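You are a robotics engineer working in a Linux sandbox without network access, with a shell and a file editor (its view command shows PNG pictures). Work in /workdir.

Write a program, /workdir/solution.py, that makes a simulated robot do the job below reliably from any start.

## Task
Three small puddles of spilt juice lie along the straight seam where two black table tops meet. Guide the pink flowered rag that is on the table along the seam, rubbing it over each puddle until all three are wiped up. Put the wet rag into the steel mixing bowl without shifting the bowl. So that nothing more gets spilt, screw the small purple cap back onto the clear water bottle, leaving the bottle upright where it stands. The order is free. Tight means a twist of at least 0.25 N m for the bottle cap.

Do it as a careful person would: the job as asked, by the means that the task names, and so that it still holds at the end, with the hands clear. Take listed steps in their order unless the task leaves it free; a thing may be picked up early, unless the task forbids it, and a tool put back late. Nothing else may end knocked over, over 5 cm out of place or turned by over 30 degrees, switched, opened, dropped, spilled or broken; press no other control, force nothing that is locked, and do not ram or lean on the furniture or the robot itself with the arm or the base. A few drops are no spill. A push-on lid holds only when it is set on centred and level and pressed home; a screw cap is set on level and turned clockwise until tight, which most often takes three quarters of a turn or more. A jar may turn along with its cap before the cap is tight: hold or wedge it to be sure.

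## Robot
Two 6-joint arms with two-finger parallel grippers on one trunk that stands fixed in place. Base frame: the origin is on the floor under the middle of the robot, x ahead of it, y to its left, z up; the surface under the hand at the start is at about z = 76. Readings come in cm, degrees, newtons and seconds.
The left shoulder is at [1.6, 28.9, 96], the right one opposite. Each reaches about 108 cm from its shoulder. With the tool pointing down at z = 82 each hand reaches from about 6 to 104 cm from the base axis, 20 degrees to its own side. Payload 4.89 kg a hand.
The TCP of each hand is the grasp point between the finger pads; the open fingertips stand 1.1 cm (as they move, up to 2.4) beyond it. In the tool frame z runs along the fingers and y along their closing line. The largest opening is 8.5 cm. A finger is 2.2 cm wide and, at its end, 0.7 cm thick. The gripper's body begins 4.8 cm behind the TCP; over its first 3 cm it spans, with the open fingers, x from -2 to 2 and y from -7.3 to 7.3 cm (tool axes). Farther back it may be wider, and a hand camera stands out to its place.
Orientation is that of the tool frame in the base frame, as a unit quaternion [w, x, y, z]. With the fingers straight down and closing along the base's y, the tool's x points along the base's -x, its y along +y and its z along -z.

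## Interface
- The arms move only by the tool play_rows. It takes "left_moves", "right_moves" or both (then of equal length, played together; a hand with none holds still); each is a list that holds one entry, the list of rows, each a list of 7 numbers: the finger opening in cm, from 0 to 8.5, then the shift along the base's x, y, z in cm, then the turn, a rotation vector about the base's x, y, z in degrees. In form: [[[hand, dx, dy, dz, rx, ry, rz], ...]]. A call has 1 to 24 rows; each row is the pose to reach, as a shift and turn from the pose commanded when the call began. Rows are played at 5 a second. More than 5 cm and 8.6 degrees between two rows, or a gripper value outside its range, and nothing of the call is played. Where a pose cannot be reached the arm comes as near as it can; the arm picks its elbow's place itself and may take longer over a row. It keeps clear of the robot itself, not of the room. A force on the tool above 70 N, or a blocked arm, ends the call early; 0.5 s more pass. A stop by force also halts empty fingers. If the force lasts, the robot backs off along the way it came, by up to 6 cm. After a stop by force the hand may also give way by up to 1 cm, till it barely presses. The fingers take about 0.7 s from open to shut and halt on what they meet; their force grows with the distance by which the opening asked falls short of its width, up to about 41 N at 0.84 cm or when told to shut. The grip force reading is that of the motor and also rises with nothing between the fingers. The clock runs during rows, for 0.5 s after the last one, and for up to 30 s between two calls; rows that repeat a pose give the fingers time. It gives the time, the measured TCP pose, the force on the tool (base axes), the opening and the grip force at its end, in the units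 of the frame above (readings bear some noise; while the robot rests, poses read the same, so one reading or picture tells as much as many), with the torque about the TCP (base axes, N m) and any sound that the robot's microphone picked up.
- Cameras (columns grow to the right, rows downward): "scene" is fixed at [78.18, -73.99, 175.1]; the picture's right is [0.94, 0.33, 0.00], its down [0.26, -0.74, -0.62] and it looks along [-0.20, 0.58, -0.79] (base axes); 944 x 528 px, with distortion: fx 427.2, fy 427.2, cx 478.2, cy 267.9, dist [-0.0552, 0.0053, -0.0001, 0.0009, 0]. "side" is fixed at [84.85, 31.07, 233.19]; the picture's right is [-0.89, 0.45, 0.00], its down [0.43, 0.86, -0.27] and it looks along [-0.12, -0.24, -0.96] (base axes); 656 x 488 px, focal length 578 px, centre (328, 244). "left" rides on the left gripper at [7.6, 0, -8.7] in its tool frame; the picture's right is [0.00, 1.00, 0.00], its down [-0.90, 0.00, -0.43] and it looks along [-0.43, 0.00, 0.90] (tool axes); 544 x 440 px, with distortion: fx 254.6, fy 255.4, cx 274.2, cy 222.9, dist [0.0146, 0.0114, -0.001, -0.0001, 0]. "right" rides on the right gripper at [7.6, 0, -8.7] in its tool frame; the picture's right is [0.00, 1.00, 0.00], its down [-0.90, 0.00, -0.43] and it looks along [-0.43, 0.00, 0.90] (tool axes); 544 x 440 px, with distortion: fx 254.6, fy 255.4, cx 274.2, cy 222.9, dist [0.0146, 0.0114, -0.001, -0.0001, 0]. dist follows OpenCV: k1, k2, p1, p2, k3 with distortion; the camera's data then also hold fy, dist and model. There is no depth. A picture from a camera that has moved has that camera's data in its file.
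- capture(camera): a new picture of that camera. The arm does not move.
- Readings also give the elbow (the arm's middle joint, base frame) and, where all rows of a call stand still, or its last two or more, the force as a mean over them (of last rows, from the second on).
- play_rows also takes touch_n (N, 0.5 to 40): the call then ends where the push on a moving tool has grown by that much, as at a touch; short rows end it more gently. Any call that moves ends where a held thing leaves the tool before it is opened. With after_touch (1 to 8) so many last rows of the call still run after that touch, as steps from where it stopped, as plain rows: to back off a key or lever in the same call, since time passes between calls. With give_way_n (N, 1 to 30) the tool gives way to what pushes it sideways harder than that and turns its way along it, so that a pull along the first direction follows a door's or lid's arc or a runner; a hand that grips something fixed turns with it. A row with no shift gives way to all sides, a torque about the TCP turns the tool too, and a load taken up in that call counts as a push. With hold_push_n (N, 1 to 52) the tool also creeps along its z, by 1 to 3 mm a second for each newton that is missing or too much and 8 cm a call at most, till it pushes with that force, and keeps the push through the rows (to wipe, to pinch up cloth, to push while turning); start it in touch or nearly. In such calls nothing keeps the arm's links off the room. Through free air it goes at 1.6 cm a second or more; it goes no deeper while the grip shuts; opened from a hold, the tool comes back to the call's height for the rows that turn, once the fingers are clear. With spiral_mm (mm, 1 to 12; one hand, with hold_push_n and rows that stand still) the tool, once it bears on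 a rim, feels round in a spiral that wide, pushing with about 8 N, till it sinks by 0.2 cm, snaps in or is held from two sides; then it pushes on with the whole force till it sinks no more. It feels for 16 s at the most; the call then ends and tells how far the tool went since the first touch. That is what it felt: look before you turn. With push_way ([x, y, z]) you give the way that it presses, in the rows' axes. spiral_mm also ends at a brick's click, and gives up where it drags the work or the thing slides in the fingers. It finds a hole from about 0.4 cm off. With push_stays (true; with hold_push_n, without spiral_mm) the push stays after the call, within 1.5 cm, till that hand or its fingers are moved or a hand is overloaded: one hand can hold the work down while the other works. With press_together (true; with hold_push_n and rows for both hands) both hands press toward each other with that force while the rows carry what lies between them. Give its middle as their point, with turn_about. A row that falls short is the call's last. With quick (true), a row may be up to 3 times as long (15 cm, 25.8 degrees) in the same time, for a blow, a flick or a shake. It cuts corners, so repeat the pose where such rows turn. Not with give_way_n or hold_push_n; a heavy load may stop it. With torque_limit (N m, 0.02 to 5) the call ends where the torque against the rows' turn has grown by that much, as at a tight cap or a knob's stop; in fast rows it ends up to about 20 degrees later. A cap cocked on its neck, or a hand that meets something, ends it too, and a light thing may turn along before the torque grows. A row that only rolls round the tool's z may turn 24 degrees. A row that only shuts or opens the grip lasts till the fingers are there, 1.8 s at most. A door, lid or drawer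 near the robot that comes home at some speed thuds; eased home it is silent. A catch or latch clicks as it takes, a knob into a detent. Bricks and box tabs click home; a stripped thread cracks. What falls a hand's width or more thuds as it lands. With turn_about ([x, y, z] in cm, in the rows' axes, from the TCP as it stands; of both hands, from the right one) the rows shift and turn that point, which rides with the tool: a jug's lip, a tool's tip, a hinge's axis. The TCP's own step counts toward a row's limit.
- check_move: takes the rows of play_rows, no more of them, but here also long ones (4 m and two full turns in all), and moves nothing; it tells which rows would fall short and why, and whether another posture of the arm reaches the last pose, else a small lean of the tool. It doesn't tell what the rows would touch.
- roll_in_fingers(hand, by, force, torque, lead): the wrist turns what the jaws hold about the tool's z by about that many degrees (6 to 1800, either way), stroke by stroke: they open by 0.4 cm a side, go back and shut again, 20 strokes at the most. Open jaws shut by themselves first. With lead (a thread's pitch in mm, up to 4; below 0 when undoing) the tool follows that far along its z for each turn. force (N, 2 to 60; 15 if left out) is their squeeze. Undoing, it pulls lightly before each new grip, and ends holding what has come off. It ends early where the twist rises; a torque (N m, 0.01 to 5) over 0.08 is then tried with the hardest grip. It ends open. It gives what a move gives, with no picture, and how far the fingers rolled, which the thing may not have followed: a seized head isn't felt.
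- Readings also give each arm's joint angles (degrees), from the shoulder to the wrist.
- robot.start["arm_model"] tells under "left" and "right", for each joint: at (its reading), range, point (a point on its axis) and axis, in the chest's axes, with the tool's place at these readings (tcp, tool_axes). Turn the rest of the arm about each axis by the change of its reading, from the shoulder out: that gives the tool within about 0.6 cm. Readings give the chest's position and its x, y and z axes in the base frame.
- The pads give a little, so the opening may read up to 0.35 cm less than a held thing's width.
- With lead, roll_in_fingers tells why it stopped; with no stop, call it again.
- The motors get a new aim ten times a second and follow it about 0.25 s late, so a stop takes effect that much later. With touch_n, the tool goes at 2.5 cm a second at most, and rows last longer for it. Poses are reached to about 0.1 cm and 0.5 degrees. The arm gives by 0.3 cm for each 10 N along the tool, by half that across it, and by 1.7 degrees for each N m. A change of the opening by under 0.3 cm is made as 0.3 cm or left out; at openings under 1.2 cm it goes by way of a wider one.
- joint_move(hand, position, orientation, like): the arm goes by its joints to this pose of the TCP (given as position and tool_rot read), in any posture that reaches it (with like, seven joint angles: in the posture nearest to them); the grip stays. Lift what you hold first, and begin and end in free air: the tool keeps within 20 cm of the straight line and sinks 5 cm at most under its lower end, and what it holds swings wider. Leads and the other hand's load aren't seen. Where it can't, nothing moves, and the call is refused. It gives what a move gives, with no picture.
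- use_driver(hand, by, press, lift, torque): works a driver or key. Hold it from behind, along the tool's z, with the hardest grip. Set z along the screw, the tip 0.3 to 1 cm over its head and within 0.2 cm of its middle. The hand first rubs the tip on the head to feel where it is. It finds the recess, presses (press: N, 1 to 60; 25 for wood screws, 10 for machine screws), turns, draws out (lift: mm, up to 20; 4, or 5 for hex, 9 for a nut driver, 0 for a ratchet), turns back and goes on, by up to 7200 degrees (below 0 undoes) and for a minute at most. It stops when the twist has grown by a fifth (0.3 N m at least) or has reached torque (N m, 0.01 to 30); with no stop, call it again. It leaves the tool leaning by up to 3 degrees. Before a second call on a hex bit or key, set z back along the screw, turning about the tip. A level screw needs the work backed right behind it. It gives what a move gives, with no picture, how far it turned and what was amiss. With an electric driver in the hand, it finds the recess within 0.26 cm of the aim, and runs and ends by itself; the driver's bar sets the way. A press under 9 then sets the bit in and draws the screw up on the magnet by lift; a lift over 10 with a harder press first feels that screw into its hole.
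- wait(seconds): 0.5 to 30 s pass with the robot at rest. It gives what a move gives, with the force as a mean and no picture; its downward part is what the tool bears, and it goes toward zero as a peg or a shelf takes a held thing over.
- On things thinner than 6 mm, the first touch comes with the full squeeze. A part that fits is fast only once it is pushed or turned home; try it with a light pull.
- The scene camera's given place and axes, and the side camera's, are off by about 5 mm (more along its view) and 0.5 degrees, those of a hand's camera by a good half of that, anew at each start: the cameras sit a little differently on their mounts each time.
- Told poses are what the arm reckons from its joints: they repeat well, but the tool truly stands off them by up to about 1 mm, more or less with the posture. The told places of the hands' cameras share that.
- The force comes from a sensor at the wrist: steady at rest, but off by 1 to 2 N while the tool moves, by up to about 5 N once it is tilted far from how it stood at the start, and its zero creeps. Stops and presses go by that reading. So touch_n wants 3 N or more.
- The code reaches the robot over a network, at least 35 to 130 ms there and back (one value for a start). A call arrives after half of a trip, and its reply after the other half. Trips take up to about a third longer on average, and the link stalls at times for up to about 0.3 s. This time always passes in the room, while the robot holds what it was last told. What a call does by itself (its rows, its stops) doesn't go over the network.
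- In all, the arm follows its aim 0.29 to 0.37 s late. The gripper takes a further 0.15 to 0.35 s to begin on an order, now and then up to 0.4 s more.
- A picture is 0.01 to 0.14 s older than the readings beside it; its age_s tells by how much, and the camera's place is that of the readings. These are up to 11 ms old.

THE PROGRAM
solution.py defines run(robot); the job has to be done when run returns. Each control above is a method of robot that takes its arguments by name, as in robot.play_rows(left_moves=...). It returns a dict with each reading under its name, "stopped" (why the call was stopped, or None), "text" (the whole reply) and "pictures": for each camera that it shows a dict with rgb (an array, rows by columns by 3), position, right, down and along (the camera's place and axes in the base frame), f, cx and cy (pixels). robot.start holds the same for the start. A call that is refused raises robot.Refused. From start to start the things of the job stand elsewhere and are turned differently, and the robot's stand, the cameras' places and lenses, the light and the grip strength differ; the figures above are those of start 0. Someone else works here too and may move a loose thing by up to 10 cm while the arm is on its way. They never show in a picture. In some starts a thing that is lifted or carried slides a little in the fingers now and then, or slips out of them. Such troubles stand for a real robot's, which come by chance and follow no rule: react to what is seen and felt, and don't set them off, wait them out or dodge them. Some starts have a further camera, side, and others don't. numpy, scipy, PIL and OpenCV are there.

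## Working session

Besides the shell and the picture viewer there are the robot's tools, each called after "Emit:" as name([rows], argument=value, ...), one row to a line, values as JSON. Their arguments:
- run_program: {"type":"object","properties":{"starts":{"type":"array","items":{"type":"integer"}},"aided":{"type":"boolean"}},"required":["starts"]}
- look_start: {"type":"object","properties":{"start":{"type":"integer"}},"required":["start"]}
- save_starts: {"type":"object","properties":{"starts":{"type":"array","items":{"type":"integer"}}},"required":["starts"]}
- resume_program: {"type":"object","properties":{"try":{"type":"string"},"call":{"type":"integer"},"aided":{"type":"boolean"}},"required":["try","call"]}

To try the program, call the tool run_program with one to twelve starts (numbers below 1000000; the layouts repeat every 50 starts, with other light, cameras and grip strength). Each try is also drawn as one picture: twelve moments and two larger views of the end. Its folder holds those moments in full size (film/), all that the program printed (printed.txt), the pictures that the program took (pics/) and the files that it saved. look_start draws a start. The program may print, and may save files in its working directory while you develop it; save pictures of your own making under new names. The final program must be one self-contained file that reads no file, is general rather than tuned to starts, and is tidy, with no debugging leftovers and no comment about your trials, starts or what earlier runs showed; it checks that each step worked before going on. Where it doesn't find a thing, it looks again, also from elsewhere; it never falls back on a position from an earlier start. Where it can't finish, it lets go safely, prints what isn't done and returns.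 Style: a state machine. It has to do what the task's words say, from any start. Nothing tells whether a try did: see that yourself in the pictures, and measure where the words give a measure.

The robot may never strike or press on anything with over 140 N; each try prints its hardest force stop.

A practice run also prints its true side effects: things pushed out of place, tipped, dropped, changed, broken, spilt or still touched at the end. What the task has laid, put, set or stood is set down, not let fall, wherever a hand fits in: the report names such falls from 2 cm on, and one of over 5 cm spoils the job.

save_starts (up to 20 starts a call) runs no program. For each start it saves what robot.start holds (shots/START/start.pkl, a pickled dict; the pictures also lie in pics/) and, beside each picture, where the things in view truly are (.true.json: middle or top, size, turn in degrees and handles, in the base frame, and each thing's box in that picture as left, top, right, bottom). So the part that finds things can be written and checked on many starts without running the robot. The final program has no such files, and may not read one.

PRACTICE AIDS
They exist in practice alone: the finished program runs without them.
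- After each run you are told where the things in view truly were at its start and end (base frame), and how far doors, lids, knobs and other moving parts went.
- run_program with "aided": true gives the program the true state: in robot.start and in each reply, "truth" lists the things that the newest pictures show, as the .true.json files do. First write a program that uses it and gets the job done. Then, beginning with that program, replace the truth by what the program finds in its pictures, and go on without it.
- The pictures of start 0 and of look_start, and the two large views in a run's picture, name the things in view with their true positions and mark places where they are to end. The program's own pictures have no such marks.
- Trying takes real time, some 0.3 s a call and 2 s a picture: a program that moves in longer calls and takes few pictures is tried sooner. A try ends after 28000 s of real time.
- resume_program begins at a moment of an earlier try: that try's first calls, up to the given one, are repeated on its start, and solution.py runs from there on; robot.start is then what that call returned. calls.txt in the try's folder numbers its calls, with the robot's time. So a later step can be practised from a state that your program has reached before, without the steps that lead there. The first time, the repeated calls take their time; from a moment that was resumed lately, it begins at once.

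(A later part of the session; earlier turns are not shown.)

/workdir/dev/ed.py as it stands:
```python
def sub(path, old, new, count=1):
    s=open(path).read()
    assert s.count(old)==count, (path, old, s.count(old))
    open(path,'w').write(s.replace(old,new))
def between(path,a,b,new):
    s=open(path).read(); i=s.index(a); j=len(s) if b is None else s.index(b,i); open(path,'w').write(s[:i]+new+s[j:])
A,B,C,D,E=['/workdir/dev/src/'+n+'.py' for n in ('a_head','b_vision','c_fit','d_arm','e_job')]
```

```bash
cd /workdir/dev; sed -n 1,360p src/e_job.py
```

```text
# ---------------------------------------------------------------- the job

class State(enum.Enum):
    """Each state is carried out by the Job's method of the same name, which returns the next state."""
    SURVEY = enum.auto()
    FIND_BOTTLE = enum.auto()
    UNCAP_BOTTLE = enum.auto()
    FIND_CAP = enum.auto()
    SHIFT_CAP = enum.auto()
    ROLL_CAP = enum.auto()
    TAKE_CAP = enum.auto()
    AIM_CAP = enum.auto()
    RETURN_CAP = enum.auto()
    SEAT_CAP = enum.auto()
    LIFT_CAP = enum.auto()
    START_THREAD = enum.auto()
    RUN_DOWN = enum.auto()
    TIGHTEN = enum.auto()
    CHECK_CAP = enum.auto()
    FIND_RAG = enum.auto()
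    TAKE_RAG = enum.auto()
    WIPE = enum.auto()
    CHECK_SEAM = enum.auto()
    STOW_RAG = enum.auto()
    CHECK_BOWL = enum.auto()
    DONE = enum.auto()


RAG_STATES = (State.FIND_RAG, State.TAKE_RAG, State.WIPE, State.CHECK_SEAM, State.STOW_RAG, State.CHECK_BOWL)
MOST_VISITS = 15
FRONT_YAW = 90.0                # the hand camera is then on the bottle's free side, toward the middle of the table
NECK_OFFSET = (-0.02, 0.07)     # where the hand meets the neck, from the axis that its camera makes out,
NECK_SPREAD = (0.05, 0.08)      # and how much that varies
LEAN_BACK = -55.0               # how far a hand leans to begin rolling the cap over
TIGHT = 0.25


class Job:
    def __init__(self, robot):
        self.robot = robot
        reading = dict(robot.start)
        self.left, self.right = Arm(robot, "left", reading), Arm(robot, "right", reading)
        for arm in (self.left, self.right):
            self.other(arm).linkage.neighbour = arm.linkage.balls(*arm.linkage.rest)
        self.fixed = [name for name in robot.start["pictures"] if name not in ("left", "right")]
        self.visits = collections.Counter()
        self.todo = {"screw": "the cap is not screwed tight onto the bottle", "wipe": "the puddles are not wiped up",
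                     "stow": "the rag is not in the bowl"}
        self.views = []
        self.puddles = self.rag = self.bowl = self.bucket = self.cap = self.bottle = None
        self.quarters = 0                       # quarter turns that the cap needs to lie on its mouth
        self.not_bottle, self.not_cap = [], []  # places that are not worth another look
        self.blocked = []                       # (place, yaw) where a hand didn't get at the cap
        self.table = TABLE                      # the table's height as the left hand feels it
        self.sight_error = np.zeros(2)          # how far off its camera sees the bottle, in the tool frame
        self.mouth = self.mouth_seen = None     # the held cap's mouth in the tool frame, and as its camera sees it
        self.turned = None                      # how far the cap has been screwed on, once it is on its thread

    def run(self):
        state = State.SURVEY
        while state is not State.DONE:
            self.visits[state] += 1
            try:
                if self.visits[state] > MOST_VISITS:
                    raise Stuck("it failed again and again")
                state = getattr(self, state.name.lower())()
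            except Slipped:
                print(f"Something slipped out of the fingers at {state.name}; looking for it.")
                self.robot.wait(seconds=2)
                state = State.FIND_RAG if state in RAG_STATES else State.FIND_BOTTLE
            except (Stuck, self.robot.Refused) as trouble:
                print(f"Giving up at {state.name}: {trouble}.")
                self.let_go()
                state = State.DONE if state in RAG_STATES or self.bowl is None else State.FIND_RAG
        print("Not done: " + "; ".join(self.todo.values()) + "." if self.todo else "The job is done.")

    # ------------------------------------------------------------ shared steps

    def look(self, *cameras):
        return [View(self.robot.capture(camera=name)["pictures"][name]) for name in cameras]

    def look_ahead(self, arm):
        """The views from a hand and of the whole scene, which also tell whether the bowl has been moved."""
        views = self.look(arm.side, "scene")
        bowl = find_bowl(views)
        self.bowl = self.bowl if bowl is None else bowl
        return views

    @property
    def obstacles(self):
        things = (Obstacle(self.bucket, BUCKET_RADIUS + 1, BUCKET_HEIGHT + 0.5),
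                  Obstacle(self.bucket, 9.0, BUCKET_HEIGHT + 3),
                  Obstacle(self.bowl, BOWL_RADIUS + 0.3, BOWL_HEIGHT, taper=4.0),
                  Obstacle(self.bottle, BOTTLE_RADIUS, BOTTLE_HEIGHT))
        return [thing for thing in things if thing.place is not None]

    def room(self, arm, place, tool):
        """The arm's least gap to the tall things when its fingertips are on the table at a place."""
        carton = [] if self.bottle is None else [Obstacle(self.bottle + 34 * heading(FRONT_YAW)[:2], 30.0, 28.0)]
        return arm.linkage.clearance(on_table(place, tool), tool, self.obstacles + carton)

    def send(self, arm, position, rotation, step=4.5, lowest=27):
        arm.travel(position, rotation, self.obstacles, step, lowest)

    def park(self, arm):
        self.send(arm, *arm.linkage.rest, lowest=32)

    def other(self, arm):
        return self.right if arm is self.left else self.left

    def free_hands(self):
        """Open the hands that are empty and raise them to where their cameras see more."""
        for arm in (self.left, self.right):
            if arm.opening < 5.2 and not arm.load:
                arm.grip(5.2)
            if arm.position[2] < TABLE + 26:
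                arm.fly(at(arm.position, TABLE + 27), arm.rotation)

    def search(self, finder, what, views, arms):
        """Find a thing in the views or else from one lookout after another."""
        found = finder(views)
        for arm, (ahead, inward), yaw in itertools.product(arms, ((45, 25), (68, 25), (68, 0), (45, 0)), (0, 90)):
            if found is not None:
                break
            self.park(self.other(arm))
            base = arm.linkage.base
            self.send(arm, at(base + [ahead, -inward * np.sign(base[1])], TABLE + 40), pointing(yaw))
            found = finder(self.look(arm.side, *self.fixed))
        if found is None:
            raise Stuck(f"{what} can't be found")
        return found

    def best_grip(self, arm, place, leans, yaws, room):
        """The least leaning hand pose that has so much room over a place on the table, or None."""
        if self.bowl is not None and np.linalg.norm(place - self.bowl) < 6:
            return min(map(pointing, yaws), key=lambda tool: tool[:2, 0] @ (place - self.bowl))
        for lean in leans:
            options = [(self.room(arm, place, tool), tool)
                       for tool in (pointing(yaw, side) for yaw in yaws for side in {lean, -abs(lean)})]
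            gap, tool = max(options, key=lambda option: min(option[0], room + 3))
            if gap > room:
                return tool
        return None

    def put_down(self, arm, position, rotation, lowest=27):
        """Carry the load to a pose, lower it until it or the fingers touch, and leave it there."""
        self.send(arm, position + [0, 0, 2.0], rotation, step=3.0, lowest=lowest)
        if not arm.feel(position - [0, 0, 1.5], step=0.25):
            raise Stuck("there is nothing to put the load down on")
        arm.grip(5.2)
        arm.rise(6)

    def let_go(self):
        """Put whatever the hands hold back where it was taken, and clear them."""
        for arm in (self.left, self.right):
            try:
                if arm.load:
                    self.put_down(arm, arm.load.position, arm.load.rotation)
                elif arm.width > arm.opening + 0.5:
                    arm.grip(min(arm.width + 1.0, 8.5))
                self.park(arm)
            except (Slipped, Stuck, self.robot.Refused) as trouble:
                print(f"The {arm.side} hand can't be cleared: {trouble!r}")

    # ------------------------------------------------------------ states: looking round

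    def survey(self):
        views = [View(picture) for picture in self.robot.start["pictures"].values()]
        self.bucket = find_bucket(views)
        self.park(self.left)
        self.park(self.right)
        self.views = views + self.look("left", "right", "scene")
        self.bucket = find_bucket(self.views)
        self.puddles = find_puddles(self.views)
        self.bowl = self.search(find_bowl, "the bowl", self.views, [self.right, self.left])
        DEBUG("survey", self.bucket, self.bowl, self.puddles)
        return State.FIND_BOTTLE

    def find_bottle(self):
        """Find the bottle, then go on from wherever the cap is."""
        arm = self.left
        if self.visits[State.FIND_BOTTLE] > 1:
            self.free_hands()
            self.views = self.look("left", *self.fixed)
        self.bottle = self.search(lambda views: find_bottle(views, self.not_bottle), "the bottle", self.views, [arm])
        if arm.load:
            return State.AIM_CAP
        self.send(arm, at(self.bottle - 14 * heading(FRONT_YAW)[:2], TABLE + 36), pointing(FRONT_YAW))
        view, = self.look("left")
        seen = find_bottle([view], self.not_bottle)
        DEBUG("bottle", self.bottle, seen)
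        if seen is None:
            self.not_bottle.append(self.bottle)
            return State.FIND_BOTTLE
        self.bottle = seen
        if wears_cap(view, seen):
            return State.UNCAP_BOTTLE if self.turned is None else State.RUN_DOWN
        self.turned = None
        return State.FIND_CAP

    def find_cap(self):
        def likeliest(views):
            self.views = views
            return next((place for place in find_caps(views)
                         if all(np.linalg.norm(place - wrong) > 2 for wrong in self.not_cap)), None)

        self.free_hands()
        self.quarters = 0
        self.cap = self.search(likeliest, "the cap", self.look("left", "right", *self.fixed), [self.left, self.right])
        return State.SHIFT_CAP if self.upright_yaw(self.cap, 2.5) is None else State.TAKE_CAP

    # ------------------------------------------------------------ states: fetching the cap

    def yaws_tried(self, place):
        return [yaw for blocked, yaw in self.blocked if np.linalg.norm(place - blocked) < 3]

    def upright_yaw(self, place, room):
        """A yaw from which the left hand can turn a quarter round upright over a place, or None."""
        if self.yaws_tried(place):
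            return None
        return next((yaw for yaw in (0, -45, 45, 80, -90)
                     if all(self.room(self.left, place, pointing(yaw + more)) > room for more in (0, 45, 90))), None)

    def rolling_hand(self, place, room):
        """An arm and a yaw at which it can lean to both sides over a place, or None."""
        for yaw, arm in itertools.product((-30, 0, -60, 30, 60, -90, 90), (self.right, self.left)):
            if all(self.room(arm, place, pointing(yaw, lean)) > room for lean in (LEAN_BACK, LEAN_BACK + 90, 0)):
                return arm, yaw
        return None

    def free_spots(self):
        """Bare places on the table, among the things known to be on it; roomy ones near the cap come first."""
        points = grid(WORK_AREA, 0.5, TABLE)
        known = [place for place in (self.bowl, self.bucket, self.bottle, self.cap) if place is not None]
        known += [] if self.puddles is None else list(self.puddles)
        corners = cv2.convexHull(np.round((np.array(known) - points[0, 0, :2]) / 0.5).astype(np.int32))
        among = cv2.dilate(cv2.fillConvexPoly(np.zeros(points.shape[:2], np.uint8), corners, 1), disc(14))
        bare = np.any([bare_table(view, points) for view in self.views], 0)
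        bare |= np.linalg.norm(points[..., :2] - self.cap, axis=-1) < 2 * CAP_RADIUS
        bare &= np.linalg.norm(points[..., :2] - self.bowl, axis=-1) > BOWL_RADIUS
        margin = 0.5 * cv2.distanceTransform(bare.astype(np.uint8), cv2.DIST_L2, 5) * among
        spots, margin = points[::4, ::4, :2].reshape(-1, 2), margin[::4, ::4].ravel()
        order = np.lexsort((np.linalg.norm(spots - self.cap, axis=1), margin < 7.5))
        return spots[order[margin[order] > 5.5]]

    def approach_cap(self, arm, tool):
        """Bring the open hand close over the cap; False if it is not there or the way to it has changed."""
        self.park(self.other(arm))
        arm.opening = 5.2
        self.send(arm, at(self.cap, TABLE + 27), tool)
        bowl = self.bowl
        if not self.sight_cap(self.look_ahead(arm)[0], 3.5):
            if self.yaws_tried(self.cap):
                self.not_cap.append(self.cap)
            self.blocked.append((self.cap, yaw_of(tool)))
            return False
        if np.linalg.norm(self.bowl - bowl) > 2:
            return False
        self.send(arm, at(self.cap, TABLE + 1) - 7 * tool[:, 2], tool)
        return self.sight_cap(*self.look(arm.side), 2.0)

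    def sight_cap(self, view, within):
        """Take the cap's place and how it lies from a view; False if that doesn't show it within such a distance."""
        near = [place for place in find_caps([view]) if np.linalg.norm(place - self.cap) < within]
        DEBUG("cap seen", self.cap, near)
        if near:
            self.cap, self.quarters = near[0], self.quarters or quarter_turns(view, near[0])
        return bool(near)

    def grasp_cap(self, arm, tool, leeway):
        """Feel for the table beside the cap and, if it is met within the leeway, shut the fingers."""
        aim = on_table(self.cap, tool)
        clear = arm.move(aim + [0, 0, 3], tool, step=1.0, touch_n=6) and not arm.feel(aim + [0, 0, 0.75], step=0.5)
        if clear and not arm.feel(aim - [0, 0, 1.2], step=0.2):
            return False
        DEBUG("table felt", arm.position[2] - aim[2])
        too_high = arm.position[2] - aim[2]
        if too_high < leeway:
            self.table = arm.position[2] - 2.0
            arm.play((0, 0, 0.42))
            if self.pinch_cap(arm):
                self.not_cap.clear()
                return True
        if too_high > 0.35:
            self.blocked.append((self.cap, yaw_of(tool)))
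        return False

    @staticmethod
    def pinch_cap(arm, least_width=CAP_HEIGHT):
        arm.grip(0)
        if not arm.hold(least_width - 0.25, 2 * CAP_RADIUS + 0.4):
            arm.grip(5.2)
        return arm.load is not None

    def shift_cap(self):
        """Move the cap to where there is room to roll it over or, if it lies on its mouth, to take it upright."""
        yaws = sorted(range(-90, 166, 15), key=abs)
        untried = [yaw for yaw in yaws if all(20 < (yaw - tried) % 180 < 160 for tried in self.yaws_tried(self.cap))]
        for room, arm in itertools.product((2.5, 1.0), (self.right, self.left)):
            tool = self.best_grip(arm, self.cap, (0, 10, 20, 30, -45), untried or yaws, room)
            if tool is not None:
                break
        else:
            print("Something like the cap lies where no hand can get at it.")
            self.not_cap.append(self.cap)
            return State.FIND_CAP
        if not self.approach_cap(arm, tool):
            return State.FIND_CAP
        yaw, next_step = yaw_of(tool), self.rolling_hand if self.quarters else self.upright_yaw
        turns = [turn([0, 0, other - yaw]) @ tool for other in sorted(yaws[::2], key=lambda other: abs(other - yaw))]
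        for spot in self.free_spots():
            if next_step(spot, 3.5) is not None:
                end = next((end for end in turns if self.room(arm, spot, end) > 3.5), None)
                if end is not None:
                    break
        else:
            raise Stuck("there is no free place for the cap")
        DEBUG("shift", arm.side, self.cap, yaw, spot, self.quarters)
        if not self.grasp_cap(arm, tool, leeway=2.3):
            return State.FIND_CAP
        self.put_down(arm, on_table(spot, end) + [0, 0, 0.4], end, lowest=6)
        self.cap = spot
        return State.ROLL_CAP if self.quarters else State.TAKE_CAP

    def roll_cap(self):
        """Roll the cap a quarter turn toward its mouth by leaning the hand that holds it, or line it up for that."""
        place, hand = self.cap, self.rolling_hand(self.cap, 3.0)
        if hand is None:
            return State.SHIFT_CAP
        arm, yaw = hand
        back = pointing(yaw, LEAN_BACK)
        DEBUG("roll", arm.side, place, yaw, self.quarters)
        self.park(self.other(arm))
        self.send(arm, at(place, TABLE + 27), pointing(yaw))
        if not (self.approach_cap(arm, back) and self.grasp_cap(arm, back, leeway=1.0)):
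            return State.FIND_CAP
        middle = CAP_RADIUS if self.quarters == 1 else CAP_HEIGHT / 2
        held = (at(self.cap, TABLE + middle) - arm.position) @ arm.rotation
        if arm.width < 1.5 * CAP_RADIUS:
            end = pointing(yaw - np.copysign(90, yaw))
        else:
            end, self.quarters = pointing(yaw, LEAN_BACK + 90), self.quarters - 1
        self.put_down(arm, at(place - end[:2] @ held, on_table(place, end)[2] + 0.4), end, lowest=6)
        self.send(arm, at(place, TABLE + 27), pointing(yaw), lowest=6)
        self.cap = place
        return State.ROLL_CAP if self.quarters else State.FIND_CAP

    def take_cap(self):
        """Grasp the cap twice, crosswise, which centres it in the hand."""
        arm, yaw = self.left, self.upright_yaw(self.cap, 2.0)
        if yaw is None or not self.approach_cap(arm, pointing(yaw)):
            return State.FIND_CAP
        if self.quarters:
            return State.SHIFT_CAP
        if not self.grasp_cap(arm, pointing(yaw), leeway=0.35):
            return State.FIND_CAP
        middle = arm.position + 1.7 * arm.rotation[:, 2]
        place = at(middle, arm.position[2])
        arm.grip(4.2)
        arm.move(place, pointing(yaw + 90))
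```

```bash
cd /workdir/dev; sed -n 361,702p src/e_job.py; cat src/z_debug.py; cat build.sh sum.sh
```

```text
        arm.settle(place, pointing(yaw + 90), within=0.08)
        if not self.pinch_cap(arm):
            return State.FIND_CAP
        if arm.width < 1.5 * CAP_RADIUS:
            arm.grip(5.2)
            self.quarters = 1
            return State.SHIFT_CAP
        self.mouth = np.array([(middle - arm.position) @ arm.rotation[:, 0], 0, arm.position[2] - self.table])
        self.mouth_seen = fit_held_cap(*self.look("left"), arm.position, arm.rotation)
        if self.mouth_seen is None:
            return State.RETURN_CAP
        arm.rise(4, step=2.0)
        return State.AIM_CAP

    def return_cap(self):
        """Put the cap down again, to take it anew."""
        self.put_down(self.left, self.left.load.position, self.left.load.rotation)
        return State.FIND_CAP

    def uncap_bottle(self):
        """Take hold of a cap that has slipped onto the neck, where it may lie askew."""
        arm = self.left
        if not self.sight_bottle(TABLE + BOTTLE_HEIGHT + 5):
            return State.FIND_BOTTLE
        arm.fly(*self.over_cap(FRONT_YAW, 1.2))
        arm.feel(arm.position - [0, 0, 2.0], step=0.3)
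        if not self.pinch_cap(arm, 2 * CAP_RADIUS):
            return State.FIND_BOTTLE
        arm.load = arm.load._replace(position=at(self.cap, TABLE + 3.2))
        self.mouth = None
        return State.LIFT_CAP

    # ------------------------------------------------------------ states: screwing the cap on

    def follow_cap(self, view):
        """Take note of any slide of the cap in the fingers; False if it no longer sits well enough."""
        arm = self.left
        seen = fit_held_cap(view, arm.position, arm.rotation)
        DEBUG("held", seen, self.mouth_seen, self.mouth)
        if seen is None:
            return False
        slide = (seen - self.mouth_seen) * [1, 0, 1]
        sight = unit(seen - (view.origin - arm.position) @ arm.rotation)
        if np.linalg.norm(slide) > 0.28 or np.linalg.norm(np.cross(slide, sight)) > 0.06:
            self.mouth, self.mouth_seen = self.mouth + slide, seen
        return abs(self.mouth[0]) < 0.5 and 1.1 < self.mouth[2] < 2.85

    def sight_bottle(self, height):
        """Find the bottle's axis from several yaws, which cancels the error in the hand camera's mounting."""
        arm = self.left
        self.send(arm, at(self.bottle - 4 * heading(FRONT_YAW)[:2], height), pointing(FRONT_YAW), step=3.5)
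        guess = fit_bottle(*self.look("left"), self.bottle)
        if guess is None:
            return False
        equations, places = [], []
        for yaw in FRONT_YAW + np.array([-70, -25, 25, 70]):
            arm.fly(at(guess, height), pointing(yaw))
            place = fit_bottle(*self.look("left"), guess)
            DEBUG("fit", yaw, place)
            if place is not None:
                equations.append(np.c_[np.eye(2), pointing(yaw)[:2, :2]])
                places.append(place)
        if len(places) < 3:
            return False
        equations, places = np.vstack(equations), np.concatenate(places)
        solution = np.linalg.lstsq(equations, places, rcond=None)[0]
        DEBUG("axis", solution, equations @ solution - places, self.mouth, self.table)
        if abs(equations @ solution - places).max() > 0.2:
            return False
        self.bottle, self.sight_error = solution[:2], solution[2:]
        return True

    def bottle_seen(self, view):
        """Where a single close view puts the bottle, or None."""
        error = self.left.rotation[:2, :2] @ self.sight_error
        place = fit_bottle(view, self.bottle + error)
        DEBUG("bottle seen", None if place is None else place - error - self.bottle)
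        return None if place is None else place - error

    def aim_cap(self):
        if not self.sight_bottle(self.table + BOTTLE_HEIGHT + max(self.mouth[2], 2.4) + 1.0):
            return State.FIND_BOTTLE
        return State.SEAT_CAP if self.follow_cap(*self.look("left")) else State.RETURN_CAP

    def seat_cap(self):
        """Lower the cap onto the neck. Where it lands on the rim, try the likeliest place not yet tried."""
        arm, tool = self.left, pointing(FRONT_YAW + 40)
        rim = self.table + BOTTLE_HEIGHT
        places = grid(around(self.bottle, 0.45), 0.01, rim)[..., :2]
        belief = np.exp(-np.linalg.norm((places - self.bottle - NECK_OFFSET) / NECK_SPREAD, axis=-1))
        for _ in range(20):
            target, _ = best_cell(cv2.filter2D(belief, -1, disc(5).astype(float)), places)
            over = at(target, rim + 0.4) - tool @ self.mouth
            arm.move(over, tool)
            arm.settle(over, tool)
            touched = arm.feel(arm.position - [0, 0, 1.8], step=0.1)
            view, = self.look("left")
            sits_well, bottle = self.follow_cap(view), self.bottle_seen(view)
            good_try = touched and sits_well and bottle is not None and np.linalg.norm(bottle - self.bottle) < 0.5
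            mouth = arm.position + arm.rotation @ self.mouth
            DEBUG("peck", target - self.bottle, mouth - at(self.bottle, rim), touched)
            if good_try and abs(rim - SEAT_DEPTH - mouth[2]) < 0.3:
                self.cap_caught(mouth[:2])
                return State.START_THREAD
            if not good_try or mouth[2] < rim - 0.4:
                break
            arm.rise(max(rim - mouth[2], 0) + 0.4, step=0.5)
            belief *= 1 - 0.9 * np.exp(-(np.linalg.norm(places - mouth[:2], axis=-1) / 0.06) ** 4)
        return State.LIFT_CAP

    def cap_caught(self, place):
        """The cap is on its thread, so it must not be carried off any more: the bottle would come along."""
        self.bottle, self.turned, self.left.load = place, 0.0, None

    def lift_cap(self):
        """Lift the cap clear of the neck. If the bottle rises too, set it down again and leave the cap on it."""
        arm, lift = self.left, 2.2
        before = self.bottle_seen(*self.look("left"))
        before = self.bottle if before is None else before
        arm.rise(lift, step=0.5)
        view, = self.look("left")
        sits_well = self.mouth is not None and self.follow_cap(view)
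        standing = self.bottle_seen(view)
        view.origin[2] -= lift
        hanging = self.bottle_seen(view)
        misses = [np.inf if place is None else np.linalg.norm(place - before) for place in (standing, hanging)]
        DEBUG("lifted", misses)
        if misses[1] > min(misses[0], 0.6):
            return State.AIM_CAP if sits_well else State.RETURN_CAP
        self.cap_caught(hanging)
        arm.feel(arm.position - [0, 0, lift + 0.5], step=0.2)
        arm.grip(3.8)
        arm.fly(*self.over_cap(arm.yaw, 0.45))
        return State.RUN_DOWN

    def over_cap(self, yaw, gap):
        """The pose that has the fingertips a little above the cap on the bottle."""
        top = self.table + BOTTLE_HEIGHT - SEAT_DEPTH + CAP_HEIGHT
        return self.left.linkage.within_reach(at(self.bottle, top + FINGERTIPS + gap), pointing(yaw))

    def start_thread(self):
        """Turn the held cap into its thread. If it binds so soon, it is askew and is turned back for another go."""
        arm, before = self.left, self.left.yaw
        force = float(np.clip(0.4 * arm.read("grip_force"), 6, 12))
        pivot = (arm.rotation @ self.mouth).tolist()
        arm.push(force, rows=8)
        if not arm.play(rotate=(0, 0, -80), rows=16, hold_push_n=force, torque_limit=0.15, turn_about=pivot):
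            arm.play(rotate=(0, 0, FRONT_YAW + 70 - arm.yaw), rows=20, hold_push_n=2, turn_about=pivot)
            return State.START_THREAD
        self.turned = before - arm.yaw
        arm.push(1.5, rows=6)
        arm.grip(3.8)
        arm.fly(*self.over_cap(arm.yaw, 0.45))
        return State.RUN_DOWN

    def touch_cap(self, yaw):
        """Set the shut fingertips on the middle of the cap's top; False if it isn't where it should be."""
        arm = self.left
        arm.fly(*self.over_cap(yaw, 0.4))
        if arm.opening > 0:
            arm.grip(0)
        bottle = self.bottle_seen(*self.look("left"))
        if bottle is None or arm.width > 0.7:
            return False
        if np.linalg.norm(bottle - self.bottle) > 0.35:
            self.bottle = bottle
        over = self.over_cap(yaw, 0.4)
        arm.settle(*over, within=0.08)
        touched = arm.feel(arm.position - [0, 0, 1.2], step=0.15)
        DEBUG("top", arm.position[2] - over[0][2] + 0.4)
        return touched and arm.position[2] > over[0][2] - 0.9

    def press(self, force):
        """Press straight down on the cap, taking the lean out of the bending arm; False if the cap gives way."""
        arm, height = self.left, self.left.position[2]
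        give = 0.04     # cm per N
        for _ in range(9):
            push = arm.read("contact_force")[2]
            if push > force - 2.5 or arm.position[2] < height - 0.4:
                break
            depth = give * min(force - push, 18)
            lean = np.degrees(np.cross(arm.rotation[:, 2], [0, 0, -1]))
            arm.play(at(self.bottle - arm.fingertips[:2], -depth), lean, rows=3, turn_about=[0, 0, -FINGERTIPS])
            if depth > 0.4:
                give = min(depth / max(arm.read("contact_force")[2] - push, 1.0), 0.065)
        return arm.read("contact_force")[2] > force - 5

    def twist_cap(self, force, angle, step, twist):
        """Turn the cap clockwise under the fingertips, whose push keeps the bottle from turning on the table.

        Returns whether the twist was reached, or None where the fingertips got no footing on the cap.
        """
        arm, reached = self.left, None
        if self.touch_cap(FRONT_YAW + angle / 2) and self.press(force):
            before = arm.yaw
            arm.play(rotate=(0, 0, -angle), rows=round(angle / step), torque_limit=twist)
            reached = "torque" in (arm.reading["stopped"] or "")
            self.turned += before - arm.yaw
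        DEBUG("twist", force, twist, reached, self.turned)
        clear = self.over_cap(arm.yaw, 0.45)
        for _ in range(10):
            if arm.position[2] < clear[0][2] - 0.2:
                arm.move(*clear, step=0.3)
        return reached

    def run_down(self):
        snug = self.twist_cap(force=30, angle=140, step=6, twist=0.11)
        if snug is None:
            return State.FIND_BOTTLE
        return State.TIGHTEN if snug or self.turned > 450 else State.RUN_DOWN

    def tighten(self):
        twist = TIGHT + max(0.1 - 0.02 * self.visits[State.TIGHTEN], 0.04)
        tight = self.twist_cap(force=61, angle=24, step=4, twist=twist)
        if tight is None:
            return State.FIND_BOTTLE
        if not tight:
            return State.RUN_DOWN
        print(f"After {self.turned:.0f} degrees the cap withstands a twist of {twist:.2f} N m.")
        return State.CHECK_CAP

    def check_cap(self):
        arm = self.left
        arm.fly(arm.position - 3 * heading(FRONT_YAW) + [0, 0, 0.3], pointing(FRONT_YAW))
        arm.grip(5.2)
        view, = self.look("left")
        if self.bottle_seen(view) is None or not wears_cap(view, self.bottle):
            return State.FIND_BOTTLE
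        del self.todo["screw"]
        arm.fly(arm.position - 8 * heading(FRONT_YAW), arm.rotation)
        return State.FIND_RAG

    # ------------------------------------------------------------ states: the rag

    def find_rag(self):
        arm = self.right
        self.free_hands()
        self.park(self.left)
        arm.grip(6.0)
        views = self.look("right", *self.fixed)
        if self.puddles is None:
            self.puddles = self.search(find_puddles, "the puddles", views, [arm])
        self.rag = self.search(find_rag, "the rag", views, [arm, self.left])
        return State.TAKE_RAG

    def take_rag(self):
        """Pinch the rag up near its middle."""
        arm = self.right
        self.park(self.left)
        self.send(arm, at(self.rag - [4, 0], TABLE + 26), pointing(0))
        view = self.look_ahead(arm)[0]
        in_bowl = rag_in_bowl(view, self.bowl)
        places = rag_grips(view) if in_bowl is None else [in_bowl]
        if not places:
            return State.FIND_RAG
        for place in places:
            tool = self.best_grip(arm, place, (0, 10, 20), (0, 45, 90, 135, -45, -90), 2.0)
            if tool is not None:
                break
        else:
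            raise Stuck("the rag lies where the hand can't get at it")
        self.send(arm, at(place, TABLE + 9), tool)
        purple = self.look("right")[0].sample(grid(around(place, 3), 0.3, TABLE + 1.5))[..., 0]
        if np.mean(purple > 0.07) < 0.45:
            return State.FIND_RAG
        arm.move(at(place, TABLE + 6), tool)
        arm.move(at(place, TABLE), step=1.0, touch_n=4)
        arm.push(6, rows=4)
        arm.opening = 0
        arm.push(6, rows=8)
        if not arm.hold(0.12, 2.5):
            arm.grip(6.0)
            return State.FIND_RAG
        arm.fly(at(place, TABLE + 27), tool, step=3.0)
        return State.WIPE if "wipe" in self.todo and self.visits[State.CHECK_SEAM] < 3 else State.STOW_RAG

    def seam(self):
        """The ends of a stroke over all the puddles, the far one first, and the way across it to the left."""
        way = unit(self.puddles[-1] - self.puddles[0])
        return np.array([self.puddles[-1] + 7 * way, self.puddles[0] - 6 * way]), np.array([-way[1], way[0]])

    def wipe(self):
        arm, tool = self.right, pointing(90)
        ends, across = self.seam()
        self.send(arm, at(ends[0], TABLE + 27), tool)
        self.look_ahead(arm)
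        gaps = {lane: min(self.room(arm, place + lane * across, tool) for place in np.linspace(*ends, 8))
                for lane in np.arange(-3, 1.6, 0.5)}
        lanes = [lane for lane, gap in gaps.items() if gap > (4.5 if lane > 0 else 1.5)]
        DEBUG("lanes", gaps)
        if not lanes:
            raise Stuck("there is no room for the hand along the seam")
        for stroke, wish in enumerate((0, 0, -1.5, 1.5, -1.5, 1.5, 0, 0)):
            lane = min(lanes, key=lambda free: abs(free - wish))
            start, end = (ends[::-1] if stroke % 2 else ends) + lane * across
            if stroke == 0:
                arm.fly(at(start, TABLE + 5.5), tool, step=3.5)
                arm.move(at(start, TABLE), step=1.0, touch_n=4)
            for place in (start, end):
                if np.linalg.norm(place - arm.position[:2]) > 0.7:
                    arm.move(at(place, arm.position[2]), step=1.5, hold_push_n=8)
        arm.fly(at(arm.position, TABLE + 27), tool, step=3.5)
        return State.CHECK_SEAM

    def check_seam(self):
        ends, across = self.seam()
        for yaw, aside in ((0, 17), (0, 27), (90, 14), (0, -24)):
            self.send(self.right, at(ends.mean(0) + aside * across, TABLE + 35), pointing(yaw))
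            left = juice_left(*self.look("right"), self.puddles)
            if left is not None:
                break
        DEBUG("juice left", left)
        if left is not None and left < 0.5:
            del self.todo["wipe"]
        return State.WIPE if "wipe" in self.todo and self.visits[State.CHECK_SEAM] < 3 else State.STOW_RAG

    def stow_rag(self):
        arm, tool = self.right, pointing(90)
        for height in (33, 26):
            self.send(arm, at(self.bowl, TABLE + height), tool, step=3.5)
            bowl = self.search(find_bowl, "the bowl", self.look("right", "scene"), [arm])
            moved, self.bowl = np.linalg.norm(bowl - self.bowl), bowl
            if moved > 1.5:
                return State.STOW_RAG
        arm.move(at(self.bowl, TABLE + 7), tool, step=2.0, touch_n=4)
        arm.grip(5.0)
        arm.fly(at(self.bowl, TABLE + 20), tool, step=3.0)
        return State.CHECK_BOWL

    def check_bowl(self):
        arm = self.right
        arm.opening = 8.5
        self.send(arm, at(self.bowl + 8 * heading(90)[:2], TABLE + 36), pointing(90))
        view = self.look_ahead(arm)[0]
        if rag_in_bowl(view, self.bowl) is None or rag_over_rim(view, self.bowl):
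            return State.FIND_RAG
        del self.todo["stow"]
        return State.DONE


def run(robot):
    Job(robot).run()


# ======== development footer
np.set_printoptions(suppress=True, precision=3, linewidth=250)
_log = open("log.txt", "w")
def DEBUG(*a):
    print(*a, file=_log, flush=True)
class _Spy:
    def __init__(s, r):
        s.r, s.start, s.Refused, s.n = r, r.start, r.Refused, 0
    def capture(s, camera):
        o = s.r.capture(camera=camera); s.n += 1
        DEBUG(f"[{s.n}] capture {camera}", *[(t['name'][:12], t['centre'], t.get('yaw'), t.get('tilt')) for t in o.get('truth', []) if t['name'][:3] in ('spa', 'ste', 'wat', 'bot')])
        return o
    def wait(s, **k):
        s.n += 1
        return s.r.wait(**k)
    def play_rows(s, **k):
        o = s.r.play_rows(**k); s.n += 1
        h = 'left' if 'left_moves' in k else 'right'; rows = k[h + '_moves'][0]
        R = Rotation.from_quat(np.roll(o[h + '_tool_rot'], -1)).as_matrix()
        DEBUG(f"[{s.n}] {o['time_s']:.1f} {h[0]} {len(rows)}x{np.round(rows[-1], 2).tolist()}", {a: b for a, b in k.items() if 'moves' not in a} or '', '->', o[h + '_position'],
              f"yaw {np.degrees(np.arctan2(-R[1, 0], -R[0, 0])):.1f} lean {np.round(np.degrees(R[:2, 2]), 1).tolist()} F", o[h + '_contact_force'], 'T', o[h + '_ft_torque'], 'w', o[h + '_width'], 'g', o[h + '_grip_force'],
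              'STOP ' + o['stopped'][:110] if o['stopped'] else '', *[(a, b) for a, b in o.items() if 'sound' in a and b],
              *[l for l in o['text'].split('\n') if 'short' in l or 'hear' in l or 'sound' in l])
        return o
def _wrap(name):
    f = getattr(Job, name)
    def g(self):
        DEBUG('=====', name)
        return f(self)
    setattr(Job, name, g)
for _s in State:
    if hasattr(Job, _s.name.lower()): _wrap(_s.name.lower())
#!/bin/bash
# usage: build.sh clean | build.sh debug [extra.py]
cd /workdir/dev
if [ "$1" = clean ]; then cat src/[a-e]_*.py | grep -v '^ *DEBUG(' > ../solution.py
else cat src/[a-e]_*.py src/z_debug.py > ../solution.py
 [ -n "$2" ] && cat "$2" >> ../solution.py
 cat >> ../solution.py <<'F'
def run(robot):
    j = Job(_Spy(robot))
    if 'PREPARE' in globals(): PREPARE(j)
    j.run()
F
fi
python3 -c "import ast;ast.parse(open('../solution.py').read())" && wc -l ../solution.py
#!/bin/bash
for d in /workdir/runs/$1_*; do echo; echo $d; grep -E "=====|^shift|^roll|^upturned|FORCED|table felt|bottle cap|STOP|short by|${2:-zzzz}" $d/log.txt | sed -E "s/.*\('bottle cap', ([^)]*)\).*/cap \1/; s/.*-> (\[[^]]*\]).*STOP (.{30}).*/STOP \1 \2/" | grep -v 'STOP .*stopped in row' | uniq | cut -c1-110 | tr '\n' '|' | sed 's/=====/\n/g'; done
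```

```bash
cd /workdir/dev; cat x_uncap.py; grep -n -A14 "===== start_thread" ../runs/037_start43/log.txt | cut -c1-260 | head -50
```

```text
_V={(65.6, -11.5): 0, (58.6, -4.8): 1, (60.8, -15.2): 2, (71.5, -11.3): 5, (69.8, -4.0): 0, (56.5, -7.4): 1, (59.2, -9.1): 2, (50.2, 5.8): 4}
Job.find_rag = lambda self: State.DONE
def PREPARE(job):
    c=[t['centre'] for t in job.robot.start['truth'] if t['name'].startswith('steel')][0]
    job.variant=min(_V.items(),key=lambda kv:np.hypot(kv[0][0]-c[0],kv[0][1]-c[1]))[1]; job.dropped=False
    DEBUG('FORCED variant',job.variant)
def _drop(job):
    arm=job.left; job.dropped=True
    arm.opening=3.6; arm.load=None; arm.play(rows=4); arm.play((0,0,3),rows=2); arm.grip(0)
    DEBUG('FORCED DROP from',arm.position); raise Slipped
_seat,_thread=Job.seat_cap,Job.start_thread
def _thread2(self):
    if not self.dropped and self.variant==0: _drop(self)
    if not self.dropped and self.variant==1:
        self.dropped=True; arm=self.left; play=arm.play
        def fake(*a,**k):
            if 'torque_limit' in k:
                k['rotate']=(0,0,-30); play(*a,**k); arm.play=play; return False
            return play(*a,**k)
        arm.play=fake
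    return _thread(self)
def _seat2(self):
    if not self.dropped and self.variant in(2,3):
        arm,tool=self.left,pointing(130)
        arm.move(at(self.bottle+[0.0,0.35 if self.variant==2 else 0.8],self.table+BOTTLE_HEIGHT+0.6)-tool@self.mouth,tool); _drop(self)
    return _seat(self)
Job.seat_cap,Job.start_thread=_seat2,_thread2

_follow=Job.follow_cap
def _follow2(self,view):
    r=_follow(self,view)
    if self.variant in(4,5) and not self.dropped and self.visits[State.SEAT_CAP]:
        self.dropped=True; DEBUG('FORCED bad seat'); return False
    return r
Job.follow_cap=_follow2
_seat3=Job.seat_cap
def _seat4(self):
    if self.variant==5 and not self.dropped: self.bottle=self.bottle+[0.3,0]
    return _seat3(self)
Job.seat_cap=_seat4
140:===== start_thread
141-[78] 104.8 l 8x[0.0, 0.0, 0.0, 0.0, 0.0, 0.0, 0.0] {'hold_push_n': 11.120000000000001} -> [92.02, 46.05, 101.33] yaw 129.9 lean [0.6, -0.1] F [-0.2, 0.1, 11.0] T [-0.04, -0.05, 0.01] w 3.08 g 27.7 
142-[79] 108.7 l 16x[0.0, 0.0, 0.0, 0.0, 0.0, 0.0, -30.0] {'hold_push_n': 11.120000000000001, 'torque_limit': 0.15, 'turn_about': [0.06724251536482637, -0.07423777256356641, -2.4716620275724503]} -> [92.1, 46.1, 101.29] yaw 100.4 lean [0.4, -0.4] F [-0.5, -0.1
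143-[80] 113.4 l 20x[0.0, 0.0, 0.0, 0.0, 0.0, 0.0, 59.61] {'hold_push_n': 2, 'turn_about': [0.06724251536482637, -0.07423777256356641, -2.4716620275724503]} -> [92.09, 45.95, 101.27] yaw 159.8 lean [0.0, 0.1] F [-0.6, -0.2, 1.1] T [-0.15, 0.02, 0.01] w 3.08 g 
144:===== start_thread
145-[81] 115.7 l 8x[0.0, 0.0, 0.0, 0.0, 0.0, 0.0, 0.0] {'hold_push_n': 11.08} -> [92.08, 45.99, 101.26] yaw 159.9 lean [0.3, -0.2] F [-0.2, -0.6, 11.5] T [-0.12, 0.11, 0.0] w 3.08 g 28.3 
146-[82] 119.6 l 16x[0.0, 0.0, 0.0, 0.0, 0.0, 0.0, -80.0] {'hold_push_n': 11.08, 'torque_limit': 0.15, 'turn_about': [0.07603134880539211, -0.022737624563904654, -2.4724174841072792]} -> [92.14, 46.07, 101.2] yaw 79.9 lean [0.1, -0.3] F [-1.5, -0.4, 10.7] T [-
147-[83] 121.5 l 6x[0.0, 0.0, 0.0, 0.0, 0.0, 0.0, 0.0] {'hold_push_n': 1.5} -> [92.16, 46.09, 101.21] yaw 80.0 lean [0.0, -0.4] F [-1.2, 0.4, 0.4] T [-0.06, -0.02, 0.03] w 3.08 g 27.6 
148-[84] 123.3 l 4x[3.8, 0.0, 0.0, 0.0, 0.0, 0.0, 0.0]  -> [92.17, 46.08, 101.21] yaw 80.0 lean [0.0, -0.4] F [-0.9, 0.4, -0.2] T [-0.08, -0.14, 0.02] w 3.76 g 0.1 
149-[85] 124.2 l 1x[3.8, -0.04, -0.08, 1.74, 0.41, 0.05, -0.0]  -> [92.19, 46.02, 102.93] yaw 80.0 lean [0.2, 0.1] F [-0.8, -0.1, 0.3] T [0.0, -0.13, 0.01] w 3.8 g 0.0 
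150-===== run_down
151-[86] 126.9 l 10x[3.8, -0.06, -0.02, -0.03, -0.22, 0.17, 79.98]  -> [92.08, 46.0, 102.89] yaw 159.8 lean [-0.1, 0.0] F [-0.5, 0.2, 0.3] T [-0.04, -0.08, 0.02] w 3.8 g 0.0 
152-[87] 129.0 l 4x[0.0, 0.0, 0.0, 0.0, 0.0, 0.0, 0.0]  -> [92.08, 45.99, 102.89] yaw 159.8 lean [-0.1, 0.0] F [-0.1, -0.3, 0.3] T [0.03, -0.03, 0.01] w 0.0 g 22.7 
153-[88] capture left ('spare flower', [96.3, -37.1, 76.7], None, None) ('steel mixing', [58.6, -4.8, 82.2], -40.0, 0) ('water bottle', [92.2, 46.1, 87.8], 94.0, 0) ('bottle cap', [92.2, 46.1, 99.3], 125.0, 0)
154-   label [92.032 46.231  3.265] 0.8666666666666667 15.0
155-bottle seen [0.018 0.127]
156-[89] 131.1 l 9x[0.0, 0.0, 0.0, -1.2, 0.0, 0.0, 0.0] {'touch_n': 3} -> [92.08, 45.97, 102.47] yaw 159.8 lean [-0.1, 0.0] F [0.0, 0.1, 1.0] T [-0.01, -0.03, 0.03] w 0.0 g 17.9 STOP stopped in row 6 (left hand): the force on the tool changed by as much as was
157-top -0.0300000000000068
158-[90] 132.4 l 3x[0.0, 0.05, 0.02, -0.72, -0.02, -0.11, -0.0] {'turn_about': [0, 0, -2.3]} -> [92.11, 45.99, 102.43] yaw 159.9 lean [0.2, 0.1] F [-1.0, -0.7, 13.1] T [0.05, -0.03, 0.02] w 0.0 g 18.3 
```

```bash
cd /workdir/dev; python3 - <<'E'
from ed import *
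sub(E,"rows=20, hold_push_n=2, turn_about=pivot)","rows=20, hold_push_n=force, turn_about=pivot)")
E
./build.sh debug x_uncap.py
```

```text
1470 ../solution.py
```

Emit:
run_program(starts=[43,47], aided=true)

```text
start 43: the program ran to its end; ended at 196 s after 137 calls; force stops 0; side effects: none; picture: runs/038_start43/film.png
truly, at the start (base frame, cm): spare flowered rag middle [96.3, -37.1, 76.7], its own corners [[97.7, -22.9, 76.1], [90.5, -37.9, 76.2], [94.2, -50.9, 76.2], [99.5, -35.6, 78.5]], 41% lying open; steel mixing bowl middle [58.6, -4.8, 82.2], turned -40.0 degrees; water bottle middle [92.2, 46.1, 87.8], turned 38.0 degrees; bucket lid middle [60.6, 55.3, 103.8], turned 90.0 degrees; bottle cap middle [62.0, 27.0, 76.7], turned 90.0 degrees
truly, at the end (base frame, cm): spare flowered rag middle [96.3, -37.1, 76.7], its own corners [[97.7, -22.9, 76.1], [90.5, -37.9, 76.2], [94.2, -50.9, 76.2], [99.5, -35.6, 78.5]], 41% lying open; steel mixing bowl middle [58.6, -4.8, 82.2], turned -40.0 degrees; water bottle middle [92.2, 46.0, 87.8], turned 43.0 degrees; bottle cap middle [92.2, 46.0, 99.2], turned -65.0 degrees; carton lid middle [91.9, 64.6, 103.3], turned to -0.0 degrees (shut 0.0, open 115.0); birthday candle pack middle [81.7, 25.8, 76.9], turned 90.0 degrees; decorating set carton middle [91.9, 64.8, 98.5], turned 90.0 degrees; torn wrapper middle [87.1, 16.3, 76.0], its own corners [[89.1, 12.7, 76.0], [87.9, 20.4, 76.0], [85.1, 20.0, 76.1], [86.3, 12.3, 76.0]], 100% lying open; berry filling pail lid middle [80.3, 65.2, 93.6], turned 82.0 degrees; rear old tape scrap middle [99.5, 9.4, 79.0], turned 34.0 degrees; glaze pail middle [99.2, 64.5, 84.6], turned 32.0 degrees; tape dispenser middle [106.9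, 9.9, 81.1], turned 124.0 degrees; bucket lid middle [60.6, 55.3, 103.8], turned 90.0 degrees; berry filling pail middle [80.3, 65.2, 84.6], turned 82.0 degrees; red bucket middle [60.6, 55.3, 88.8], turned 90.0 degrees
truly, parts that move: carton lid turns from 0 (shut) to 115 (open) degrees: -0 at the start, -0 to -0 on the way, -0 at the end
After 274 degrees the cap withstands a twist of 0.33 N m.
Not done: the puddles are not wiped up; the rag is not in the bowl.

start 47: the program ran to its end; ended at 159 s after 103 calls; force stops 0; side effects: none; picture: runs/038_start47/film.png
truly, at the start (base frame, cm): spare flowered rag middle [91.3, -37.1, 76.7], its own corners [[92.7, -22.9, 76.1], [85.5, -37.9, 76.2], [89.2, -50.9, 76.2], [94.5, -35.6, 78.5]], 41% lying open; steel mixing bowl middle [56.5, -7.4, 82.2], turned -166.0 degrees; water bottle middle [87.2, 46.1, 87.8], turned 38.0 degrees; bucket lid middle [55.6, 55.3, 103.8], turned 90.0 degrees; bottle cap middle [57.0, 27.0, 76.7], turned 90.0 degrees; red bucket middle [55.6, 55.3, 88.8], turned 90.0 degrees; birthday candle pack middle [76.7, 25.9, 76.9], turned 90.0 degrees
truly, at the end (base frame, cm): spare flowered rag middle [91.3, -37.1, 76.7], its own corners [[92.7, -22.9, 76.1], [85.5, -37.9, 76.2], [89.2, -50.9, 76.2], [94.5, -35.6, 78.5]], 41% lying open; steel mixing bowl middle [56.5, -7.4, 82.2], turned -166.0 degrees; water bottle middle [87.2, 46.1, 87.8], turned 40.0 degrees; bottle cap middle [87.2, 46.1, 99.2], turned -112.0 degrees; carton lid middle [86.9, 64.6, 103.3], turned to -0.0 degrees (shut 0.0, open 115.0); birthday candle pack middle [76.7, 25.9, 76.9], turned 90.0 degrees; decorating set carton middle [86.9, 64.8, 98.5], turned 90.0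 degrees; glaze pail lid middle [94.2, 64.5, 93.6], turned 32.0 degrees; torn wrapper middle [82.1, 16.3, 76.0], its own corners [[84.1, 12.7, 76.0], [82.9, 20.4, 76.0], [80.1, 20.0, 76.1], [81.3, 12.3, 76.0]], 100% lying open; berry filling pail lid middle [75.3, 65.2, 93.6], turned 82.0 degrees; glaze pail middle [94.2, 64.5, 84.6], turned 32.0 degrees; bucket lid middle [55.6, 55.3, 103.8], turned 90.0 degrees; tape dispenser middle [101.9, 10.0, 81.1], turned 124.0 degrees; berry filling pail middle [75.3, 65.2, 84.6], turned 82.0 degrees; front old tape scrap middle [107.1, 9.1, 78.8], turned -146.0 degrees; red bucket middle [55.6, 55.3, 88.8], turned 90.0 degrees
truly, parts that move: carton lid turns from 0 (shut) to 115 (open) degrees: -0 at the start, -0 to -0 on the way, -0 at the end
After 276 degrees the cap withstands a twist of 0.33 N m.
Not done: the puddles are not wiped up; the rag is not in the bowl.
```

```bash
cd /workdir/dev; cat x_ragdrop.py; ./build.sh debug x_ragdrop.py
```

```text
_V={(62.7, -9.4): 0, (53.1, -3.7): 1, (50.3, 5.0): 2, (59.7, -14.9): 2, (57.6, 2.0): 3, (61.6, -9.0): 4}
Job.find_bottle = lambda self: State.FIND_RAG
def PREPARE(job):
    c=[t['centre'] for t in job.robot.start['truth'] if t['name'].startswith('steel')][0]
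    job.variant=min(_V.items(),key=lambda kv:np.hypot(kv[0][0]-c[0],kv[0][1]-c[1]))[1]; job.dropped=False
    DEBUG('FORCED variant',job.variant)
def _drop(job):
    arm=job.right; job.dropped=True
    arm.opening=2.5; arm.load=None; arm.play(rows=4); arm.grip(0)
    DEBUG('FORCED DROP from',arm.position); raise Slipped
_wipe,_check,_stow=Job.wipe,Job.check_seam,Job.stow_rag
def _wipe2(self):
    if not self.dropped:
        arm=self.right; ends,across=self.seam()
        if self.variant==0: _drop(self)
        if self.variant==4: self.send(arm,at((ends[0]+self.rag)/2,TABLE+27),pointing(45)); _drop(self)
        if self.variant==1:
            self.send(arm,at(ends[0],TABLE+27),pointing(90)); arm.fly(at(ends[0],TABLE+5.5),pointing(90),step=3.5); arm.move(at(ends[0],TABLE),step=1.0,touch_n=4)
            arm.move(at(ends.mean(0),arm.position[2]),step=1.5,hold_push_n=8); _drop(self)
    return _wipe(self)
def _check2(self):
    if not self.dropped and self.variant==2:
        ends,across=self.seam(); self.send(self.right,at(ends.mean(0)+15*across,TABLE+35),pointing(0)); _drop(self)
    return _check(self)
def _stow2(self):
    if not self.dropped and self.variant==3:
        self.send(self.right,at(self.bowl+[3,-2],TABLE+33),pointing(90)); _drop(self)
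    return _stow(self)
Job.wipe,Job.check_seam,Job.stow_rag=_wipe2,_check2,_stow2
1459 ../solution.py
```

Emit:
run_program(starts=[40,41], aided=true)

```text
start 40: the program ran to its end; ended at 144 s after 76 calls; force stops 0; side effects: none; picture: runs/039_start40/film.png
truly, at the start (base frame, cm): spare flowered rag middle [96.3, -37.1, 76.7], its own corners [[97.7, -22.9, 76.1], [90.5, -37.9, 76.2], [94.2, -50.9, 76.2], [99.5, -35.6, 78.5]], 41% lying open; steel mixing bowl middle [57.6, 2.0, 82.2], turned 6.0 degrees; water bottle middle [92.2, 46.1, 87.8], turned 38.0 degrees; bottle cap middle [62.0, 27.0, 76.7], turned 90.0 degrees; bucket lid middle [60.6, 55.3, 103.8], turned 90.0 degrees
truly, at the end (base frame, cm): spare flowered rag middle [57.3, 0.7, 78.8], its own corners [[54.2, -3.2, 77.7], [52.9, -1.1, 76.4], [59.3, -3.8, 77.0], [59.2, 4.4, 76.4]], 15% lying open; steel mixing bowl middle [57.6, 2.0, 82.2], turned 6.0 degrees; water bottle middle [92.2, 46.1, 87.8], turned 38.0 degrees; bucket lid middle [60.6, 55.3, 103.8], turned 90.0 degrees; bottle cap middle [62.0, 27.0, 76.7], turned 90.0 degrees
Something slipped out of the fingers at STOW_RAG; looking for it.
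Not done: the cap is not screwed tight onto the bottle.

start 41: the program ran to its end; ended at 141 s after 75 calls; force stops 0; side effects: none; picture: runs/039_start41/film.png
truly, at the start (base frame, cm): spare flowered rag middle [96.3, -47.1, 76.7], its own corners [[97.7, -32.9, 76.1], [90.5, -47.9, 76.2], [94.2, -60.9, 76.2], [99.5, -45.6, 78.5]], 41% lying open; steel mixing bowl middle [61.6, -9.0, 82.2], turned 64.0 degrees; water bottle middle [92.2, 36.1, 87.8], turned 38.0 degrees; bucket lid middle [60.6, 45.3, 103.8], turned 90.0 degrees
truly, at the end (base frame, cm): spare flowered rag middle [61.9, -9.4, 78.4], its own corners [[61.5, -10.6, 78.0], [60.6, -18.3, 80.5], [65.9, -3.7, 77.8], [59.9, -1.9, 78.3]], 15% lying open; steel mixing bowl middle [61.6, -9.0, 82.2], turned 64.0 degrees; water bottle middle [92.2, 36.1, 87.8], turned 38.0 degrees; bucket lid middle [60.6, 45.3, 103.8], turned 90.0 degrees; bottle cap middle [62.0, 17.0, 76.7], turned 90.0 degrees; red bucket middle [60.6, 45.3, 88.8], turned 90.0 degrees; birthday candle pack middle [81.7, 15.8, 76.9], turned 90.0 degrees; torn wrapper middle [87.1, 6.3, 76.0], its own corners [[89.1, 2.7, 76.0], [87.9, 10.4, 76.0], [85.1, 10.0, 76.1], [86.3, 2.3, 76.0]], 100% lying open
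Something slipped out of the fingers at WIPE; looking for it.
Not done: the cap is not screwed tight onto the bottle.
```

```bash
cd /workdir/dev; ./sum.sh 039 'juice left|rag in bowl'
```

```text
/workdir/runs/039_start40
FORCED variant 3|
 survey|
 find_rag|
 take_rag|rag in bowl [-8. -8.] -0.0|
 wipe|
 check_seam|juice left 0.0|FORCED DROP from [ 60.4   -1.83 109.  ]|
 find_rag|cap [62.0, 27.0, 76.7], 90.0, 0|
 take_rag|cap [62.0, 27.0, 76.7], 90.0, 0|rag in bowl [-0.5  0.1] 4.990098048640653|cap [62.0, 27.0, 76.7], 90.0, 0|
 stow_rag|cap [62.0, 27.0, 76.7], 90.0, 0|
 check_bowl|cap [62.0, 27.0, 76.7], 90.0, 0|rag in bowl [0.1 0.1] 5.3585786437627485|
/workdir/runs/039_start41
FORCED variant 4|
 survey|
 find_rag|
 take_rag|rag in bowl [-8. -8.] -0.0|FORCED DROP from [ 88.61 -43.76 103.02]|
 find_rag|
 take_rag|rag in bowl [-8. -8.] -0.0|
 wipe|
 check_seam|juice left 0.0|
 stow_rag|cap [62.0, 17.0, 76.7], 90.0, 0|
 check_bowl|cap [62.0, 17.0, 76.7], 90.0, 0|rag in bowl [0.1 0.1] 5.358578643762732|
```

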